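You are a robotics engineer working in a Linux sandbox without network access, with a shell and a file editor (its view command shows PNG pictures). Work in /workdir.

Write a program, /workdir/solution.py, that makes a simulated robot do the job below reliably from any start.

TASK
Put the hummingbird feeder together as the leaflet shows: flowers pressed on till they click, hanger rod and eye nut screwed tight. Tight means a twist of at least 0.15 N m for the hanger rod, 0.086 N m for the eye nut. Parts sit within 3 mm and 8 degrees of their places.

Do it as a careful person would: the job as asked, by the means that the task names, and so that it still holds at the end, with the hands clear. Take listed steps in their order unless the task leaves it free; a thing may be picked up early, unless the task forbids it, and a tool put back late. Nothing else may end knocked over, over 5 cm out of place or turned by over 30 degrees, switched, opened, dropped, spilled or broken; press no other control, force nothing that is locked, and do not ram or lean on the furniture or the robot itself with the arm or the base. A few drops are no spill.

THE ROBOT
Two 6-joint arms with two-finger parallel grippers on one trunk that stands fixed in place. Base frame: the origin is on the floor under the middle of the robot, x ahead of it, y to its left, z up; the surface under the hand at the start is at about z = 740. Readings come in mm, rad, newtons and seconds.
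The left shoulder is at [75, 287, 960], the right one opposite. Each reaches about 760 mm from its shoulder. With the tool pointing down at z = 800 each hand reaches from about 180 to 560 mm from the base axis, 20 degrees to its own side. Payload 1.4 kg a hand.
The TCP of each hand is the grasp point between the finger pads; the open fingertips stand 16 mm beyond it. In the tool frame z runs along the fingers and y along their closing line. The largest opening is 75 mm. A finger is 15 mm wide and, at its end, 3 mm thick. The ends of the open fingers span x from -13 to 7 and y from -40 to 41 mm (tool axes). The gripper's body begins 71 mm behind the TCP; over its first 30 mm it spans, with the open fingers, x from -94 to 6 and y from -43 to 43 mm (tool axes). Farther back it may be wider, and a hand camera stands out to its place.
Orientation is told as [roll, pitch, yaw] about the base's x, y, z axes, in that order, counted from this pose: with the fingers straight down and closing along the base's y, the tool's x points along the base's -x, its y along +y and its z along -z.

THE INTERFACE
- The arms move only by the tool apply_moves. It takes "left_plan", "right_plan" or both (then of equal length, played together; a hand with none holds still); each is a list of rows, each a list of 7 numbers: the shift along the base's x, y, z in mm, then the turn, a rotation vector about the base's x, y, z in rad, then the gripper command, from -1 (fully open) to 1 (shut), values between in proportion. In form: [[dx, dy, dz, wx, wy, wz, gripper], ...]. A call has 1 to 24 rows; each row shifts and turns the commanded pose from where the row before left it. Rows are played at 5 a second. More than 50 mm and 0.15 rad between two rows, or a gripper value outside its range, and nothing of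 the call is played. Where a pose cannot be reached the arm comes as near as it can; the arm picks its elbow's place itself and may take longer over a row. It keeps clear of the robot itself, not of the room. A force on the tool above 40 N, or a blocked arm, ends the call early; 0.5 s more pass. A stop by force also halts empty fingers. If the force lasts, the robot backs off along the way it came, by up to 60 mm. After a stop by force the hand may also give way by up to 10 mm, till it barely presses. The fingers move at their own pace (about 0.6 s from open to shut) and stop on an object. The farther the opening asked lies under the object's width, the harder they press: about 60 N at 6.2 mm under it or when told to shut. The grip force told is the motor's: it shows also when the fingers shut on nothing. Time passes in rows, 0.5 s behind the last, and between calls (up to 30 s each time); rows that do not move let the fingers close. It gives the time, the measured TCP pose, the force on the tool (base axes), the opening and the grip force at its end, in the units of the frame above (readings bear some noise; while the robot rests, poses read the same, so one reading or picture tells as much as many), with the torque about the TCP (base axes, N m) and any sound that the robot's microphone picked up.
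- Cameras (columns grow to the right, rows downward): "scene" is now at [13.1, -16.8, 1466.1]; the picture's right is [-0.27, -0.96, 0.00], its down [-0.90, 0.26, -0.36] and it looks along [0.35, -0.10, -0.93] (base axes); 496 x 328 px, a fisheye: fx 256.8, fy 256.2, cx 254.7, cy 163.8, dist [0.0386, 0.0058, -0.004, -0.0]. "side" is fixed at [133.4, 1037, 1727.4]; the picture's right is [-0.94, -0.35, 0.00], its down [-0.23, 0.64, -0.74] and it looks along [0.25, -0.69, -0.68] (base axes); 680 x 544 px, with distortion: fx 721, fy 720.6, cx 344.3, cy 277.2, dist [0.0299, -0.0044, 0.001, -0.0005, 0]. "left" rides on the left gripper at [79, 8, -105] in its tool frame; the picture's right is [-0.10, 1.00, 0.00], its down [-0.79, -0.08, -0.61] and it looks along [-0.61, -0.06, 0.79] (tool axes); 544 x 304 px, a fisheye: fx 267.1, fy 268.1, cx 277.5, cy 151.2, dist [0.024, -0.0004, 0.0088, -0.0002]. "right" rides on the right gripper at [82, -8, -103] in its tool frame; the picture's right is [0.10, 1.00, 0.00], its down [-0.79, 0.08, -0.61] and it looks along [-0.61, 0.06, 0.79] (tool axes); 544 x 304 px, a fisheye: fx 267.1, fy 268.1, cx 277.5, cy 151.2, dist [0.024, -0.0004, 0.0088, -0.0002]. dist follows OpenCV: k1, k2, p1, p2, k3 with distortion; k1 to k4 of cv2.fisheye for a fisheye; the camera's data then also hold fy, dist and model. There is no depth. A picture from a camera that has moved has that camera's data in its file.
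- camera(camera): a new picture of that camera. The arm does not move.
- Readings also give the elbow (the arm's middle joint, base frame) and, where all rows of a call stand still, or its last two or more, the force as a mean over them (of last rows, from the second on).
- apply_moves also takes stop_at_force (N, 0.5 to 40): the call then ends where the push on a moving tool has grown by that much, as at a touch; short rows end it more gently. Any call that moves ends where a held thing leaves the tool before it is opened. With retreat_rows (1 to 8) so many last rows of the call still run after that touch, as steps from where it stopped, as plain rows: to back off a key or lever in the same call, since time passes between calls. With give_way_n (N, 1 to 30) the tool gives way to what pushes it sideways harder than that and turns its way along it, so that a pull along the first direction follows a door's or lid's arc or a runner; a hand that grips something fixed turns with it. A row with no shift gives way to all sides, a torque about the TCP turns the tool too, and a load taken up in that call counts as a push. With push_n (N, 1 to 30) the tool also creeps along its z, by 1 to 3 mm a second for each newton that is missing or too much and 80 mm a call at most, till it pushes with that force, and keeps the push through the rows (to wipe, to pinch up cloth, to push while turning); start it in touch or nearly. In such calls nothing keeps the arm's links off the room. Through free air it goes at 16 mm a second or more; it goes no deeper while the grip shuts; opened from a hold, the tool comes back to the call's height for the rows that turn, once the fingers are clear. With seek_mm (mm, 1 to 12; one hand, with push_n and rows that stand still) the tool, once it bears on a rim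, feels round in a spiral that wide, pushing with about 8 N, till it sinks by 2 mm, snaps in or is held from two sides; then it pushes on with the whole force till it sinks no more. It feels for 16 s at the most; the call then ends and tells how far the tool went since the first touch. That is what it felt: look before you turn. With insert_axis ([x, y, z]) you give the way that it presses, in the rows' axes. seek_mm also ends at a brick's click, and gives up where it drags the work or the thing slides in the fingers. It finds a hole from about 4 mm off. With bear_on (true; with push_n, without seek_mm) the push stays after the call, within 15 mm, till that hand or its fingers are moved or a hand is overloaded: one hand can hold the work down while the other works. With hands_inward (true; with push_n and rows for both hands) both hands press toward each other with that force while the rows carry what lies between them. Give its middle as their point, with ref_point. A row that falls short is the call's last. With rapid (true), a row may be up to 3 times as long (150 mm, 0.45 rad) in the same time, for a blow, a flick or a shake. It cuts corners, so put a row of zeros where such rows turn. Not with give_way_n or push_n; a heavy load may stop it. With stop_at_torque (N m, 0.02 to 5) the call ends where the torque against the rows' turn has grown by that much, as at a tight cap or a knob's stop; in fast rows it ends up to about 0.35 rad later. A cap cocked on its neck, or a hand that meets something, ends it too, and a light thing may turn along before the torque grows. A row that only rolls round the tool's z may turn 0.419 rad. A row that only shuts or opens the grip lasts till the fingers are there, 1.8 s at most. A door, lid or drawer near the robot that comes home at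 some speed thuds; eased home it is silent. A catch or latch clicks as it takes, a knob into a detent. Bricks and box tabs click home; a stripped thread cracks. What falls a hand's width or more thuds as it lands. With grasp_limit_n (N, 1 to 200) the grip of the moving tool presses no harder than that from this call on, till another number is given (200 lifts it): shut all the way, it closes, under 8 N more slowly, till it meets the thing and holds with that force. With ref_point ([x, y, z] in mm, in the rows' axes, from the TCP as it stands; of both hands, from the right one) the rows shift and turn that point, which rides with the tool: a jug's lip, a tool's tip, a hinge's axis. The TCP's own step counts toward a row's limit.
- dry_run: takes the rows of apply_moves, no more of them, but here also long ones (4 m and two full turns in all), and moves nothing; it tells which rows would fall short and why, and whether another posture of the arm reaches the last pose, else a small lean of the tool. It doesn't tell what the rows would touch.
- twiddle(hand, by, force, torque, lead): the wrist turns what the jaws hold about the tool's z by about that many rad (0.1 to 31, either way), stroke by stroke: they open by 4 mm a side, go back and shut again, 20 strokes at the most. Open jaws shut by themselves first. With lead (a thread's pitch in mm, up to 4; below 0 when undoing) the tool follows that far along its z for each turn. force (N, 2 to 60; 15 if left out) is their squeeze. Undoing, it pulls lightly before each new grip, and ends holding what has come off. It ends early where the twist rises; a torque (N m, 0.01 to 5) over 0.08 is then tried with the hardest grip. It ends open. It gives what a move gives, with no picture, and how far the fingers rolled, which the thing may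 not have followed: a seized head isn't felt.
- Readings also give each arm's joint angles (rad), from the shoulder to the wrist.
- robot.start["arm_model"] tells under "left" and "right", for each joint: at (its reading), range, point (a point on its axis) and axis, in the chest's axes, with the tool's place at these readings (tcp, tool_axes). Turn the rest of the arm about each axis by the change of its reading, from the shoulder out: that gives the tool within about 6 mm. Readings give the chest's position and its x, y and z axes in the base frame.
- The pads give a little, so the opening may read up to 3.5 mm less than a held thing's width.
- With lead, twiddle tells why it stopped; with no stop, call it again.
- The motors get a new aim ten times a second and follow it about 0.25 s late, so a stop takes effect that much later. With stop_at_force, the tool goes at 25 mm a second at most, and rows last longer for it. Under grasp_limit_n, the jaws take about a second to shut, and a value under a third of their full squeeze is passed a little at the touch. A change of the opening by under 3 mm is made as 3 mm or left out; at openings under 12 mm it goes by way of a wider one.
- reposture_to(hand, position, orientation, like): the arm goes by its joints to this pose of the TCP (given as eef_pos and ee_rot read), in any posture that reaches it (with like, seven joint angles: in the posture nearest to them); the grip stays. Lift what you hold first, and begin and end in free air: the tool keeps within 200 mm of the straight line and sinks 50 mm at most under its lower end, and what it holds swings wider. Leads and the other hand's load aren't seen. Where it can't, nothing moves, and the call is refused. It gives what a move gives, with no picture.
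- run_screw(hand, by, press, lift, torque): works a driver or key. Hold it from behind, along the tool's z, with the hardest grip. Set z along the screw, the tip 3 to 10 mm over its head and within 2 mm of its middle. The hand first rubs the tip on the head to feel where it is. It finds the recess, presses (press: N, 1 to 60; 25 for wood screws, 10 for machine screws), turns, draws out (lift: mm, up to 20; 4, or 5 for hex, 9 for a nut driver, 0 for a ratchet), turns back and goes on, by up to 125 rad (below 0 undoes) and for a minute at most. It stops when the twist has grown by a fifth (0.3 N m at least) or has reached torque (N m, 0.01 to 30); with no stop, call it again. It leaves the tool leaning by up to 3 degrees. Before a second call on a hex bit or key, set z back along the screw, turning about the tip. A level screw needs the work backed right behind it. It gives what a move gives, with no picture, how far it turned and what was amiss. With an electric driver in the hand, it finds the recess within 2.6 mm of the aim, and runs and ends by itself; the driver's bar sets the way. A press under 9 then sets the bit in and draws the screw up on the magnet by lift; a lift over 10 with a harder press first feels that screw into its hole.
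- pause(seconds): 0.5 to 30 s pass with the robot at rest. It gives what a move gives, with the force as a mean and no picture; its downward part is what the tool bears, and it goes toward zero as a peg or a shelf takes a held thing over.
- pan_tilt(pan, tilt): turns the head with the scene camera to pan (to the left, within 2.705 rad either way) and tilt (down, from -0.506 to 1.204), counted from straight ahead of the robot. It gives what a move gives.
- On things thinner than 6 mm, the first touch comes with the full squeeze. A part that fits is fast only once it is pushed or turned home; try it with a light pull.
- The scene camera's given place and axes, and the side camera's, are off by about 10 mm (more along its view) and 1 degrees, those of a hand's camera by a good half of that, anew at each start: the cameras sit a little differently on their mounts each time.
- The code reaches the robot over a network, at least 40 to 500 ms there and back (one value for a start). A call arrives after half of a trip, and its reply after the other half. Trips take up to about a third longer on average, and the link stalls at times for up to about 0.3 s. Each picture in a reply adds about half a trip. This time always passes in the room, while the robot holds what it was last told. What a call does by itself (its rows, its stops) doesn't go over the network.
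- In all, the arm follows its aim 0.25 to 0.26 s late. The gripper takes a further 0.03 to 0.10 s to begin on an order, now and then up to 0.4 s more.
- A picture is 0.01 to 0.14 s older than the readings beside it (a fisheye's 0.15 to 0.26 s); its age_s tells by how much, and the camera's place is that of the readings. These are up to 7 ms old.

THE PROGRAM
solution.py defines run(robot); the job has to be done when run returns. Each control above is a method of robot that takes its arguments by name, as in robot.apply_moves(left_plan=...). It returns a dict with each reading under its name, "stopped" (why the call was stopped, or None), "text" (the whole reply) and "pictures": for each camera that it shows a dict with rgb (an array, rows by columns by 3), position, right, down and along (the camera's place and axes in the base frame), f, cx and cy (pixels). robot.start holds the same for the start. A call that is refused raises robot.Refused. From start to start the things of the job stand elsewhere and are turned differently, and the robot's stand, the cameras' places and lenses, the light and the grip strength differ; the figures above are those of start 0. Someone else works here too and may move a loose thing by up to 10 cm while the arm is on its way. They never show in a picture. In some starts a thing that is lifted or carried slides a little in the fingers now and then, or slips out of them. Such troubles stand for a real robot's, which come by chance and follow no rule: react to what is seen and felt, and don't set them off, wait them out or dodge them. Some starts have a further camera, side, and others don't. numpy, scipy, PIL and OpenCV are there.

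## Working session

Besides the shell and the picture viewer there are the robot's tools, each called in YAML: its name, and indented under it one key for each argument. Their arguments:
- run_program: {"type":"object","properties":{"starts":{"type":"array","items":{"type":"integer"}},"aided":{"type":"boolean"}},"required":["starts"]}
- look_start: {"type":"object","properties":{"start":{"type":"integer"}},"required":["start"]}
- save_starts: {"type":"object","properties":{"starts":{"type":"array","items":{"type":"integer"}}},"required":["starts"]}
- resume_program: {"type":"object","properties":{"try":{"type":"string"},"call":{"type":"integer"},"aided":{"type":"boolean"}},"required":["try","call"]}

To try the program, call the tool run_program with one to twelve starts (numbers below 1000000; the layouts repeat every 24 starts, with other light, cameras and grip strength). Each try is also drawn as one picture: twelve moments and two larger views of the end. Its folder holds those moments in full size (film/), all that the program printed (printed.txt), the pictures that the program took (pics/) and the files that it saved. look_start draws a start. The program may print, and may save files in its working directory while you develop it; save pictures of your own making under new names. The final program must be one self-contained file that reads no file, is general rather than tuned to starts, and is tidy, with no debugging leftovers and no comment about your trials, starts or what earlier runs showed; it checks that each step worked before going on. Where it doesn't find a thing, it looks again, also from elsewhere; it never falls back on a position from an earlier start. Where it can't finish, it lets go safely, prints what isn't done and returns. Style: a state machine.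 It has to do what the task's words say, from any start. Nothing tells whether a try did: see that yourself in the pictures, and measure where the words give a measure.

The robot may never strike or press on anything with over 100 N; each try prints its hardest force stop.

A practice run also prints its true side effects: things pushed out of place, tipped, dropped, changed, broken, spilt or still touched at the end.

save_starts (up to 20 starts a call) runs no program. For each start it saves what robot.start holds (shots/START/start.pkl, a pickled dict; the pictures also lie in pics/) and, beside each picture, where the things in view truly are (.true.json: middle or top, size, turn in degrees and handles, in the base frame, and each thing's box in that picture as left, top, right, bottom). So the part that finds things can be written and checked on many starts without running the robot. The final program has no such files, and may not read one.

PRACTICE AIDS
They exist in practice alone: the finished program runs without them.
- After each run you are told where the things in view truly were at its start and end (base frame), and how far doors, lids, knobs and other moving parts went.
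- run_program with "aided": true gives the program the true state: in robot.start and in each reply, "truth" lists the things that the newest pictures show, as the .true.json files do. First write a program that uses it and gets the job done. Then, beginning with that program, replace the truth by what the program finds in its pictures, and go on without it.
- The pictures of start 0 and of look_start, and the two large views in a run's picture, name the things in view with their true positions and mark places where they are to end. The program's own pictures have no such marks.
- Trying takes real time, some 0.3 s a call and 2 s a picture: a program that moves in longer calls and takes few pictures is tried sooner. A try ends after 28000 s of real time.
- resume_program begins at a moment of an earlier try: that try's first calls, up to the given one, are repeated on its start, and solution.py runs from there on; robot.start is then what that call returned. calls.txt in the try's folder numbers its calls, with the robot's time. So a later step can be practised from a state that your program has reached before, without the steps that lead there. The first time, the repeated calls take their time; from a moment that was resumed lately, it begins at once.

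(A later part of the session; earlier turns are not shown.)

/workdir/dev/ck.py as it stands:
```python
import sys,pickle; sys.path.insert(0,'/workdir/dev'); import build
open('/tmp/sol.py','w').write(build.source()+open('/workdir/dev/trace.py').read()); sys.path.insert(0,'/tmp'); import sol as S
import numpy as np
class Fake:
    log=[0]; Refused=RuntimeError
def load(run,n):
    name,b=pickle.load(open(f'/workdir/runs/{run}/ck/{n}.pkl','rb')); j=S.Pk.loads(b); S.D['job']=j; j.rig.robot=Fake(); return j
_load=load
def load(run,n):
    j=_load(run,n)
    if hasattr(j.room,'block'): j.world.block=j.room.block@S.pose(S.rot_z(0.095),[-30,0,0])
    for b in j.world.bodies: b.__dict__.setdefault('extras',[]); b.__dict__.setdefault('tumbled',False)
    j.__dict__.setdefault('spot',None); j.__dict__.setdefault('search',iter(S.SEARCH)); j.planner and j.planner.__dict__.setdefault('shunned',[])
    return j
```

View /tmp/m.png

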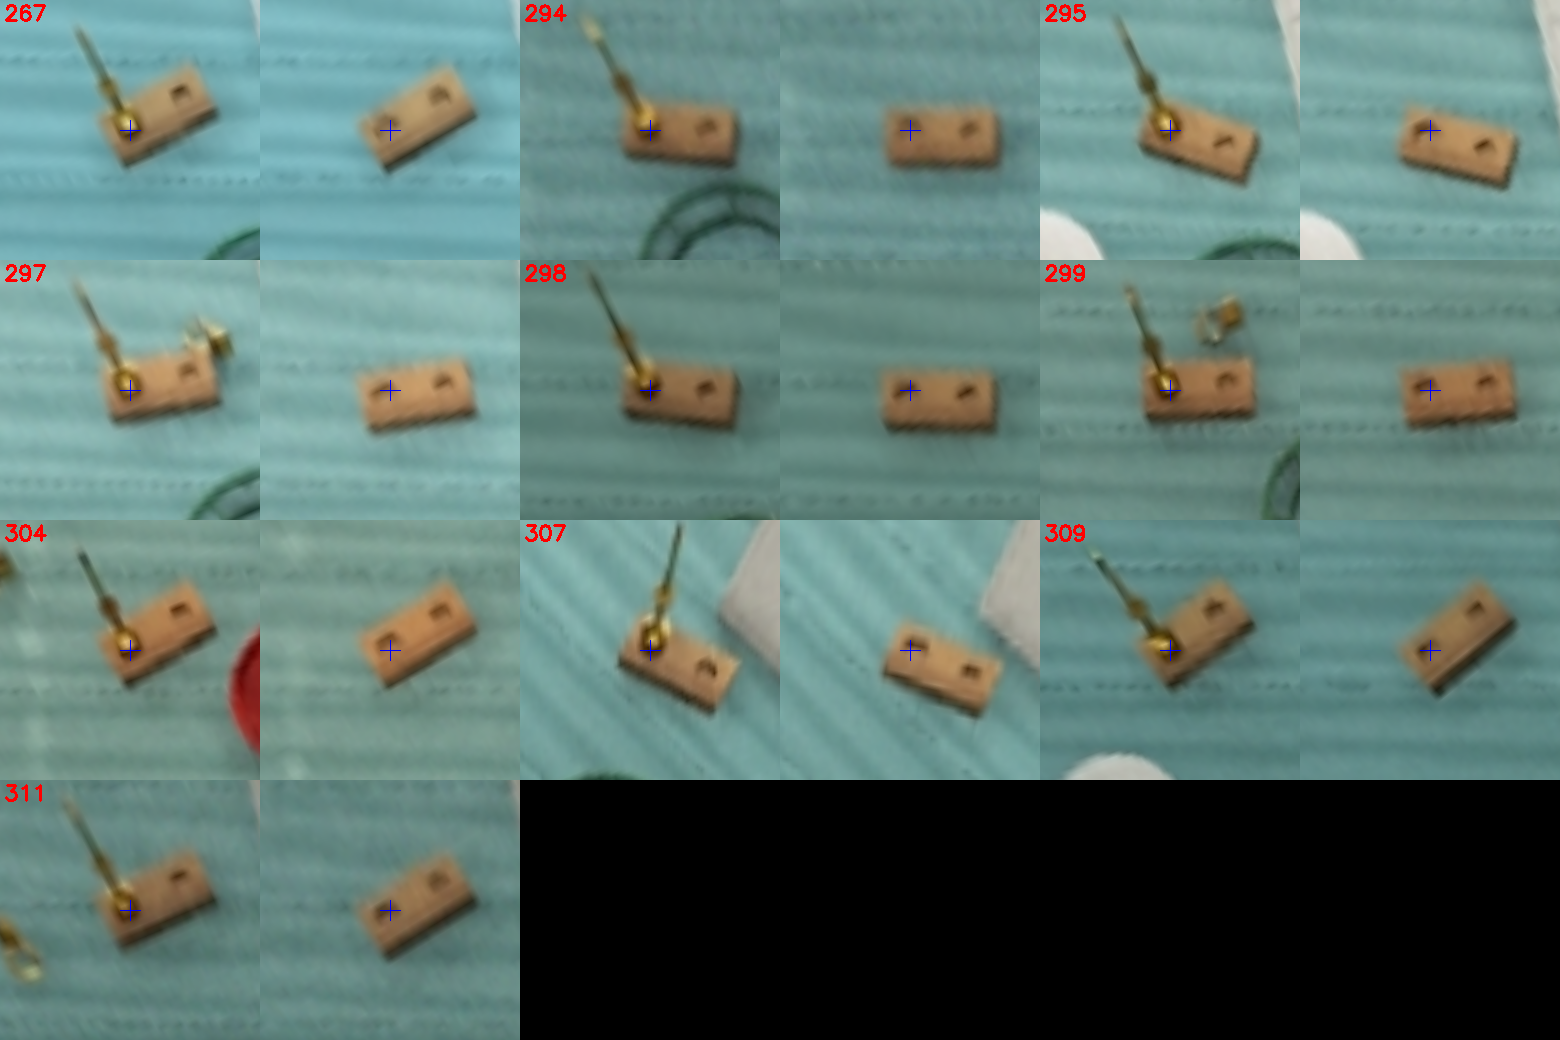

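```bash
cd /workdir && ls src bak | head -80 && wc -l src/*.py && cat src/p8*.py
```

```text
bak:
src_019
src_020
src_021
src_023
src_023b
src_032
src_033
src_036
src_037
src_038
src_039

src:
p1_geometry.py
p2_vision.py
p3_parts.py
p4_world.py
p5_sight.py
p6_room.py
p7_arm.py
p8_plan.py
p9_job.py
   195 src/p1_geometry.py
   378 src/p2_vision.py
   152 src/p3_parts.py
   211 src/p4_world.py
   270 src/p5_sight.py
   147 src/p6_room.py
   224 src/p7_arm.py
   334 src/p8_plan.py
   613 src/p9_job.py
  2524 total


# ---------------------------------------------------------------- choosing grasps and places

AROUND = np.arange(36) * PI / 18
TILTS = np.r_[np.arange(-20, 16) * 0.05, np.arange(32, 51) * 0.025]
SITE_RADIUS = 96.0
WOUND_BACK = 1.75
UPENDING_TILT = 0.9
FAR = 620


def stacked(R, t):
    T = np.zeros((len(R), 4, 4))
    T[:, :3, :3], T[:, :3, 3], T[:, 3, 3] = R, t, 1
    return T


def turns(about, angles):
    return np.array([about(angle) for angle in angles])


def strain(q):
    """How awkward joint angles are; infinite where they can't be had."""
    room = slack(q)
    cost = (0.25 * q[..., 5] ** 2 + 0.6 * (q[..., 4] - PI / 2) ** 2 + 6 * np.maximum(0.8 - q[..., 2], 0) ** 2
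            + 30 * np.maximum(0.25 - room, 0) ** 2)
    return np.where(room > 0, cost, np.inf)


def cheapest(costs, further, limit=600):
    """The index with the least sum of its cost and its further cost, which is reckoned only as far as needed."""
    order = np.argsort(costs)[:min(limit, np.isfinite(costs).sum())]
    best, least = None, np.inf
    for first in range(0, len(order), 40):
        batch = order[first:first + 40]
        if costs[batch[0]] >= least:
            break
        totals = costs[batch] + further(batch)
        if totals.min() < least:
            best, least = batch[totals.argmin()], totals.min()
    return best, least


def tightness(gaps):
    return np.where(gaps > 0, 2 * np.maximum(1 - gaps / ROOMY, 0) ** 2, np.inf)


def way_out(R):
    """The direction in which a tool of this orientation leaves a part on the table."""
    return unit(UP - R[..., 2])


def rest_up(kind, rest, R):
    """Which way is up, in the tool's frame, when a part that is held with the orientation R is put in this rest."""
    axis = R[..., 2]
    return unit(axis * axis[..., 2:] - UP) if kind.on_side(rest) else math.cos(kind.rests[rest][0]) * axis


def next_rest(body):
    """The rest on the way to standing upright: a part that is upside down is first laid on its side."""
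    tilts = [tilt for tilt, _ in body.kind.rests]
    return len(tilts) - 1 if tilts[body.rest] > 3 else 0


def table_gaps(spheres, heights, least):
    """How far the hand stays over the table, given its spheres' heights; the fingertips need only the least gap."""
    heights, fingertip = heights - spheres[:, 3], spheres[:, 2] > 0
    return np.where(heights[..., fingertip].min(-1) > least, heights[..., ~fingertip].min(-1), -1)


def nearer_side(body):
    return min(SIDES, key=lambda side: norm(body.T[:3, 3] - arm_base(side)))


def hand_gaps(kind, T, tools, spheres):
    """How far the hand's spheres stay off a part at pose T, for each of a stack of tool poses."""
    local = inv(T) @ tools
    centres = spheres[:, :3] @ local[:, :3, :3].transpose(0, 2, 1) + local[:, None, :3, 3]
    return (kind.distance(centres) - spheres[:, 3]).min(1)


def backed_off(kind, T, tools, spheres):
    """A stack of tool poses, each drawn back till the open hand is clear of the part."""
    R = tools[:, :3, :3]
    tools = stacked(R, tools[:, :3, 3] + 40 * way_out(R))
    for _ in range(5):
        tools[:, :3, 3] += 10 * way_out(R) * (hand_gaps(kind, T, tools, spheres) < 16)[:, None]
    return tools


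def pushing_gaps(side, joints, push, opening):
    """How far the hand is told to stay off the robot's stand while it pushes down, for a stack of joint angles."""
    spheres = hand_spheres(side, opening)
    tools = [forward(side, q + effort(side, q, -push * UP))[0] for q in joints]
    return np.array([(STAND.distance(act(T, spheres[:, :3])) - spheres[:, 3]).min() for T in tools]) - 6


class Grasp:
    """A tool orientation at one of a part's holds, which follows the part as more is learnt of its pose.

    The risk is that share of the cost which is not owed to the tool's tilt.
    """

    def __init__(self, side, kind, hold, R, T, opening, cost=0.0, risk=0.0):
        self.side, self.kind, self.hold, self.R, self.opening = side, kind, hold, R, opening
        self.cost, self.risk = cost, risk
        self.heading = self.heading_at(T)

    def heading_at(self, T):
        if self.hold.closing is not None:
            return azimuth(T[:3, :3] @ self.hold.closing)
        return azimuth(T[:3, 2]) if abs(T[2, 2]) < 0.5 else 0.0

    def tool(self, T):
        R = rot_z(self.heading_at(T) - self.heading) @ self.R
        return pose(R, act(T, self.hold.point) - R @ self.hold.in_tool)

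    def hover(self, T, tool=None):
        tool = self.tool(T) if tool is None else tool
        return backed_off(self.kind, T, tool[None], hand_spheres(self.side, self.opening))[0]


class Planner:
    """Chooses grasps and places that the arms can reach with room to spare."""

    def __init__(self, world, room):
        self.world, self.room = world, room
        self.site = None
        self.failed, self.shunned = [], []

    def aversion(self, points):
        """A cost for being near the places from which a look, or at which a setting down, has failed."""
        return sum(2 * np.exp(-((points - place) ** 2).sum(-1) / 70 ** 2) for place in self.shunned)

    def joints(self, side, tools):
        return self.world.chains[side].joints(tools, exact=False)

    def grasp(self, body, sides, rest=None, like=None):
        """The best grasp of a part, or None: for fitting it, or else for setting it down in the given rest."""
        use = FITTING if rest is None else SHIFTING if rest == body.rest else TURNING
        grasps = [self.grasp_at(body, side, hold, use, rest, like) for side in sides for hold in HOLDS[body.kind]
                  if hold.grade >= use and norm(body.T[:3, 3] - arm_base(side)) < 800 + body.kind.radius]
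        return min(filter(None, grasps), key=lambda grasp: grasp.cost, default=None)

    def grasp_at(self, body, side, hold, use, rest, like):
        kind, T = body.kind, body.T
        askew = np.unique(np.linspace(-1, 1, 5) * hold.slant * (use == SHIFTING))
        if hold.closing is None and abs(T[2, 2]) > 0.5:
            closings, slants, rolls = azimuth(T[:3, 3] - arm_base(side)) + AROUND, np.zeros(1), askew
        else:
            way = np.cross(T[:3, 2], UP) if hold.closing is None else T[:3, :3] @ hold.closing
            if abs(way[2]) > 0.3:
                return None
            closings, slants, rolls = azimuth(way) + np.array([0, PI]), askew, np.zeros(1)
        tilts = np.zeros(1) if use == FITTING else TILTS
        grid = np.stack(np.meshgrid(closings, slants, tilts, rolls, indexing="ij"), -1).reshape(-1, 4)
        R = (turns(rot_z, np.add.outer(closings, slants).ravel() - PI / 2)[:, None, None]
             @ turns(rot_y, -tilts)[:, None] @ turns(rot_z, rolls) @ DOWN).reshape(-1, 3, 3)
        tools = stacked(R, act(T, hold.point) - R @ hold.in_tool)
        above = stacked(R, tools[:, :3, 3] + 45 * way_out(R))
        costs = (np.maximum(strain(self.joints(side, tools)), strain(self.joints(side, above)))
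                 + 4 * abs(grid[:, 1]) + 3 * grid[:, 2] ** 2 + 12 * abs(grid[:, 3])
                 + (1.0, 0.4, 0)[hold.grade] + 0.4 * hold.low * (use == SHIFTING))
        if like is not None:
            costs += np.minimum(1.5, 3 * np.linalg.norm(R - like.R, axis=(1, 2))) + (hold is not like.hold)
        for failed in self.failed:
            if failed.hold is hold and failed.side == side:
                costs += 1.5 * np.exp(-((R - failed.R) ** 2).sum((1, 2)) / 0.2)
        snug = hold.width + 3 + 16 * askew.max()
        opening = snug + 11
        spheres, tight = hand_spheres(side, opening), hand_spheres(side, snug)
        least = 0 if hold.low else 2

        def further(batch):
            own = np.minimum(hand_gaps(kind, T, tools[batch], spheres), hand_gaps(kind, T, tools[batch], tight))
            reached = slack(self.joints(side, backed_off(kind, T, tools[batch], spheres))) > 0
            gaps = [table_gaps(spheres, R[batch, 2] @ spheres[:, :3].T + tools[batch, 2, 3:] - TABLE_Z, least)]
            if rest not in (None, body.rest):
                local = inv(T) @ tools[batch]
                held = local[:, :3, :3].transpose(0, 2, 1)
                up = rest_up(kind, rest, held)
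                origin = -np.einsum("nij,nj->ni", held, local[:, :3, 3])
                heights = up @ spheres[:, :3].T - (up * origin).sum(1)[:, None]
                heights += kind.radius if kind.on_side(rest) else kind.rests[rest][1]
                gaps.append(table_gaps(spheres, heights, least))
            gaps += [self.room.clearance(side, poses, opening, ignore=[body])
                     for poses in (tools[batch], (tools[batch] + above[batch]) / 2, above[batch])]
            return np.where((own > 0.4) & reached, tightness(np.min(gaps, 0)), np.inf)

        best, cost = cheapest(costs, further)
        if best is None:
            return None
        return Grasp(side, kind, hold, R[best], T, opening, cost, cost - 3 * grid[best, 2] ** 2)

    def tow(self, body):
        """How the shut fingertips best come down on a far part, and the shifts by which they draw it in; or None.

        They bear on its top or reach into the nut's eye, and go sideways first where something lies in the way.
        A standing flower would tip over unless it is drawn straight in by its far rim.
        """
        kind, T, side = body.kind, body.T, nearer_side(body)
        middle = act(T, EYE[0].T[:3, 3] if kind is NUT else kind.middle)
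        out = (middle - arm_base(side)) * [1, 1, 0]
        if norm(out) < FAR or (abs(T[2, 2]) < 0.5) != (kind is NUT) or kind in (DISH, RING, ROD):
            return None
        out, slender = unit(out), kind is FLOWER and body.rest == 0
        tip = middle + (2 * UP if kind is NUT else (kind.height / 2 + 7) * UP + (12 if slender else 3) * out)
        hold, spheres = Hold(SHIFTING, act(inv(T), tip), FINGERTIP, 0), hand_spheres(side, 0)
        tilts = TILTS[TILTS > (1.02 if slender else 0.6)]
        R = (turns(rot_z, azimuth(out) + np.linspace(-0.3, 0.3, 5))[:, None, None] @ turns(rot_y, -tilts)[:, None]
             @ turns(rot_z, np.linspace(-1.2, 1.2, 9)) @ DOWN).reshape(-1, 3, 3)
        starts = tip - R @ hold.in_tool
        low = table_gaps(spheres, R[:, 2] @ spheres[:, :3].T + starts[:, 2:] - 4 - TABLE_Z, -5)
        ways = [(45, 0)] if slender else itertools.product((80, 40), sorted(range(-160, 161, 40), key=abs))
        for inward, aside in ways:
            corner = aside * np.cross(UP, out)
            draws = [corner, corner - inward * out]
            path = np.vstack([np.linspace(0, corner, abs(aside) // 20 + 1), np.linspace(*draws, 5)[1:]])
            gaps = self.room.gap(act(T, kind.cloud()) + path[:, None], 0, [body])
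            if gaps.min() < min(4, gaps[0] - 4) or gaps[-4:].min() < 0:
                continue
            poses = [stacked(R, starts + by) for by in (45 * way_out(R), *path)]
            costs = np.max([strain(self.joints(side, tools)) for tools in poses], 0) + 3 * R[:, 2, 2] + tightness(low)
            best, _ = cheapest(costs, lambda batch: tightness(np.min(
                [self.room.clearance(side, tools[batch], 0, ignore=[body]) for tools in poses], 0)))
            if best is not None:
                return Grasp(side, kind, hold, R[best], T, 0), draws
        return None

    def viewpoint(self, side, body):
        """A pose of the tool from which the hand's camera has a near and steep view of a part."""
        R = (turns(rot_z, AROUND)[:, None, None] @ turns(rot_y, -0.1 * np.arange(10))[:, None]
             @ turns(rot_z, np.linspace(-1.6, 1.6, 5)) @ DOWN).reshape(-1, 3, 3)
        ahead = np.array([-25, 0, 115])
        tools = stacked(R, act(body.T, body.kind.middle) - R @ ahead)
        flatness = 1 + (R @ unit(ahead - nominal_mount(side)[:3, 3]))[:, 2]
        cameras = (tools @ nominal_mount(side))[:, :3, 3]
        best, _ = cheapest(strain(self.joints(side, tools)) + 4 * flatness + self.aversion(cameras),
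                           lambda batch: tightness(self.room.clearance(side, tools[batch], FULL_OPENING) - 10))
        return None if best is None else tools[best]

    def fitting_turn(self, step, side, held, places, opening, ignore, headings=AROUND):
        """The best orientation of the tool for holding a part upright at all these places, or None."""
        R = turns(rot_z, headings) @ turn_onto(DOWN @ held[:3, 2], UP) @ DOWN
        tools = [stacked(R, place - R @ held[:3, 3]) for place in places]
        joints = [self.joints(side, poses) for poses in tools]
        costs = np.max([strain(q) for q in joints], 0)
        if step.thread:
            costs = np.where(np.isfinite(costs), abs(SIDES[side] * joints[0][:, 5] - WOUND_BACK), np.inf)

        def further(batch):
            gaps = [self.room.clearance(side, poses[batch], opening, ignore=ignore) for poses in tools]
            return tightness(np.min([*gaps, pushing_gaps(side, joints[-1][batch], step.pushes[-1], opening)], 0))

        best, _ = cheapest(costs, further)
        return None if best is None else R[best]

    def choose_site(self, dish):
        """Where to build: within reach of both hands, with as little as possible to clear away."""
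        spots = np.vstack([dish.T[:2, 3], np.mgrid[290:470:10, -200:201:10].reshape(2, -1).T])
        left, right = (np.linalg.norm(spots - arm_base(side)[:2], axis=1) for side in SIDES)
        costs = (np.maximum(left - 395, 0) / 10 + np.maximum(right - 450, 0) / 20 + (left + right) / 400
                 + np.maximum(110 - self.room.inside_table(spots), 0) / 5 + np.maximum(300 - spots[:, 0], 0) / 20
                 + 0.8 * (np.arange(len(spots)) > 0))
        ground = np.c_[spots, np.full(len(spots), TABLE_Z)]
        costs += np.maximum(60 - self.room.furniture_gap(ground) + SITE_RADIUS / 2, 0) / 10 + 2 * self.aversion(ground)
        for body in self.world.known():
            if body is not dish:
                spare = self.spare(body, spots)
                costs += (spare < 8) * (1 + body.kind.radius / 200) + 0.2 * np.clip(1 - spare / 30, 0, 1)
        self.site = spots[costs.argmin()]

    @staticmethod
    def spare(body, site):
        """By how much a loose part stays clear of the room that building takes."""
        needed = DISH.radius + 4 if body.kind is RING else SITE_RADIUS + (6 if body.kind is COVER else 20)
        return np.linalg.norm(site - act(body.T, body.kind.middle)[:2], axis=-1) - body.kind.radius - needed

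    def resting(self, body, up):
        """The tool's pose, but for its heading, when the held part rests on the table with its middle over the origin.

        Where the hand would meet the table first, the part comes down leaning.
        """
        spheres, cloud = hand_spheres(body.hand, FULL_OPENING / 2), act(body.T, body.kind.cloud())
        for steeper in np.arange(0, 1, 0.03):
            R = turn_onto(DOWN @ up + steeper * UP, UP) @ DOWN
            middle = R @ act(body.T, body.kind.middle)
            tool = pose(R, [-middle[0], -middle[1], TABLE_Z - (cloud @ R[2]).min()])
            if table_gaps(spheres, act(tool, spheres[:, :3])[:, 2] - TABLE_Z, -99) > 0:
                break
        return tool

    def berth(self, body, up, rest, opening, taker, spot=None):
        """A spot and a heading at which to set the held part down, handy for the arm that takes it next."""
        side, kind = body.hand, body.kind
        spots = np.mgrid[210:620:20, -700:701:20].reshape(2, -1).T if spot is None else np.array([spot])
        ground = np.c_[spots, np.full(len(spots), TABLE_Z + 10)]
        costs = np.linalg.norm(spots - self.world.pose(body)[:2, 3], axis=1) / 400 + self.aversion(ground)
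        if spot is None:
            extent = kind.radius if rest == 0 else kind.span
            gaps = [self.room.furniture_gap(ground) - 20, self.room.inside_table(spots) - 20,
                    np.linalg.norm(spots - self.site, axis=1) - SITE_RADIUS - 25]
            gaps += [np.linalg.norm(spots - act(other.T, other.kind.middle)[:2], axis=1) - other.kind.span
                     for other in self.world.bodies if other.T is not None and not other.hand]
            gaps = np.min(gaps, 0) - extent
            reach = np.linalg.norm(spots - arm_base(taker)[:2], axis=1)
            costs += np.where(gaps > 10, 2 * np.maximum(1 - gaps / 70, 0) ** 2, np.inf)
            costs += np.maximum(abs(reach - (480 if rest else 380)) - (110 if rest else 60), 0) / 20
        resting = self.resting(body, up)
        headings = turns(rot_z, AROUND)
        R = np.tile(headings @ resting[:3, :3], (len(spots), 1, 1))
        tools = stacked(R, (np.pad(spots, ((0, 0), (0, 1)))[:, None] + headings @ resting[:3, 3]).reshape(-1, 3))
        above = stacked(R, tools[:, :3, 3] + 50 * way_out(R))
        costs = np.repeat(costs, len(AROUND))
        costs += np.maximum(strain(self.joints(side, tools)), strain(self.joints(side, above)))
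        lying = kind.on_side(rest)
        footward = turns(rot_z, AROUND + azimuth(-resting[:3, :3] @ body.T[:3, 2]))
        next_grasps = stacked(np.tile(footward @ rot_y(-UPENDING_TILT) @ DOWN, (len(spots), 1, 1)),
                              np.repeat(ground, len(AROUND), 0))
        if lying:
            costs += 2 * strain(self.joints(taker, next_grasps))

        def further(batch):
            gaps = [self.room.clearance(side, tools[batch], opening, body),
                    self.room.clearance(side, above[batch], opening)]
            if lying:
                gaps.append(self.room.clearance(taker, next_grasps[batch], opening) - 20)
            return tightness(np.min(gaps, 0))

        best, _ = cheapest(costs, further, 4000)
        if best is None:
            raise Trouble(f"no place to set the {kind.name} down")
        return spots[best // len(AROUND)], R[best]
```

```bash
cd /workdir && cat dev/tows.py && cat dev/ed.py
```

```text
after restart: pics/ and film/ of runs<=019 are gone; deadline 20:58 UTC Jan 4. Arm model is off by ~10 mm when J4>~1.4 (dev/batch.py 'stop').
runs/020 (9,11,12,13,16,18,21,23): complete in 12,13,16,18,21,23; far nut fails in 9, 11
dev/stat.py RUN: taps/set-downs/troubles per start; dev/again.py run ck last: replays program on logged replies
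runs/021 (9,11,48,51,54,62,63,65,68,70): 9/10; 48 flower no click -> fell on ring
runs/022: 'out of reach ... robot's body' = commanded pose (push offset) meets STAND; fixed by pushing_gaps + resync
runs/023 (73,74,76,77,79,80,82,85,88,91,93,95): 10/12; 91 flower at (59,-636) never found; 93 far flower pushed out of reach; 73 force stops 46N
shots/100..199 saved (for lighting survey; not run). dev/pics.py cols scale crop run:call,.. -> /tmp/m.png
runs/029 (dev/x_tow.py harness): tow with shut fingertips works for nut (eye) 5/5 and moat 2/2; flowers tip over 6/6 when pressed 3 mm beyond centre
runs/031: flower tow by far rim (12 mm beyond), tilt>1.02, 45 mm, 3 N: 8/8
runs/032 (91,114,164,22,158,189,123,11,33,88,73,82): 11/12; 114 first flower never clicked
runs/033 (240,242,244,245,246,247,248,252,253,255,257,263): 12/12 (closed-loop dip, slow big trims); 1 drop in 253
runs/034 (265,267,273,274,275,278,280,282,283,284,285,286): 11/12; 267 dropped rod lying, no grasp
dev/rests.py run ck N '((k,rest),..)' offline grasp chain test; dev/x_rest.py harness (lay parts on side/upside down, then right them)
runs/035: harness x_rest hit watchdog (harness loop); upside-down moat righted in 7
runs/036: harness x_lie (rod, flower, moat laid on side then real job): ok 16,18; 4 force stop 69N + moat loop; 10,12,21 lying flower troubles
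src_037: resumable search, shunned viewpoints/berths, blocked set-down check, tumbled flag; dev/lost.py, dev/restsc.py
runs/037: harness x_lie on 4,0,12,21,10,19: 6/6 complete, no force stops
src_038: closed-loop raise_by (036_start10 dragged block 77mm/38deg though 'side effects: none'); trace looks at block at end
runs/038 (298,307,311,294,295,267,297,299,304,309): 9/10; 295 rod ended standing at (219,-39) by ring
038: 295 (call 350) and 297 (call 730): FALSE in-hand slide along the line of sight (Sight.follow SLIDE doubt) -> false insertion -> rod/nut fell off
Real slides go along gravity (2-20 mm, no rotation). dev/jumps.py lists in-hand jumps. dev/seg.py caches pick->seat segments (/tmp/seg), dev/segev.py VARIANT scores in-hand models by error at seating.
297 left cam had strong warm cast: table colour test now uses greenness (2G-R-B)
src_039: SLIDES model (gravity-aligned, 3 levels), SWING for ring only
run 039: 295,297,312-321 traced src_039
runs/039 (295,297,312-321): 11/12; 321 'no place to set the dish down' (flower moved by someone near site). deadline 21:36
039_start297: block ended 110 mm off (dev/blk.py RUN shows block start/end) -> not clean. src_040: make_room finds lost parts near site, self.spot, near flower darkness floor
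import sys,os,re,glob,time; sys.path.insert(0,'/workdir/dev')
from ck import *
np.set_printoptions(precision=0,suppress=True)
for d in sorted(glob.glob('/workdir/runs/03[2-9]_*')+glob.glob('/workdir/runs/04*')):
    run=d.split('/')[-1]
    for n,nm in re.findall(r'^ *(\d+) TOW (\w+)',open(d+'/trace.txt').read(),re.M):
        j=load(run,int(n)); b=j.world.bodies[11 if nm=='nut' else 10 if nm=='moat' else 2+int(nm[-1])]; t=time.time(); r=j.planner.tow(b)
        if r:
            path=np.vstack([np.linspace(0,r[1][0],3),np.linspace(*r[1],5)[1:]]); g=j.room.gap(S.act(b.T,b.kind.cloud())+path[:,None],0,[b])
        print(run,n,nm,r and f'{r[1][0][:2]} {r[1][1][:2]} lean {np.arccos(-r[0].R[2,2]):.2f} cant {r[0].R[2,1]:.2f} {g}','%.1fs'%(time.time()-t))
def sub(f,a,b,n=1):
    f='/workdir/'+(f if '/' in f else 'src/'+[x for x in __import__('os').listdir('/workdir/src') if x.startswith(f)][0])
    s=open(f).read(); assert s.count(a)>=1,(f,a); assert n==0 or s.count(a)==1,('many',f,a); open(f,'w').write(s.replace(a,b))
```

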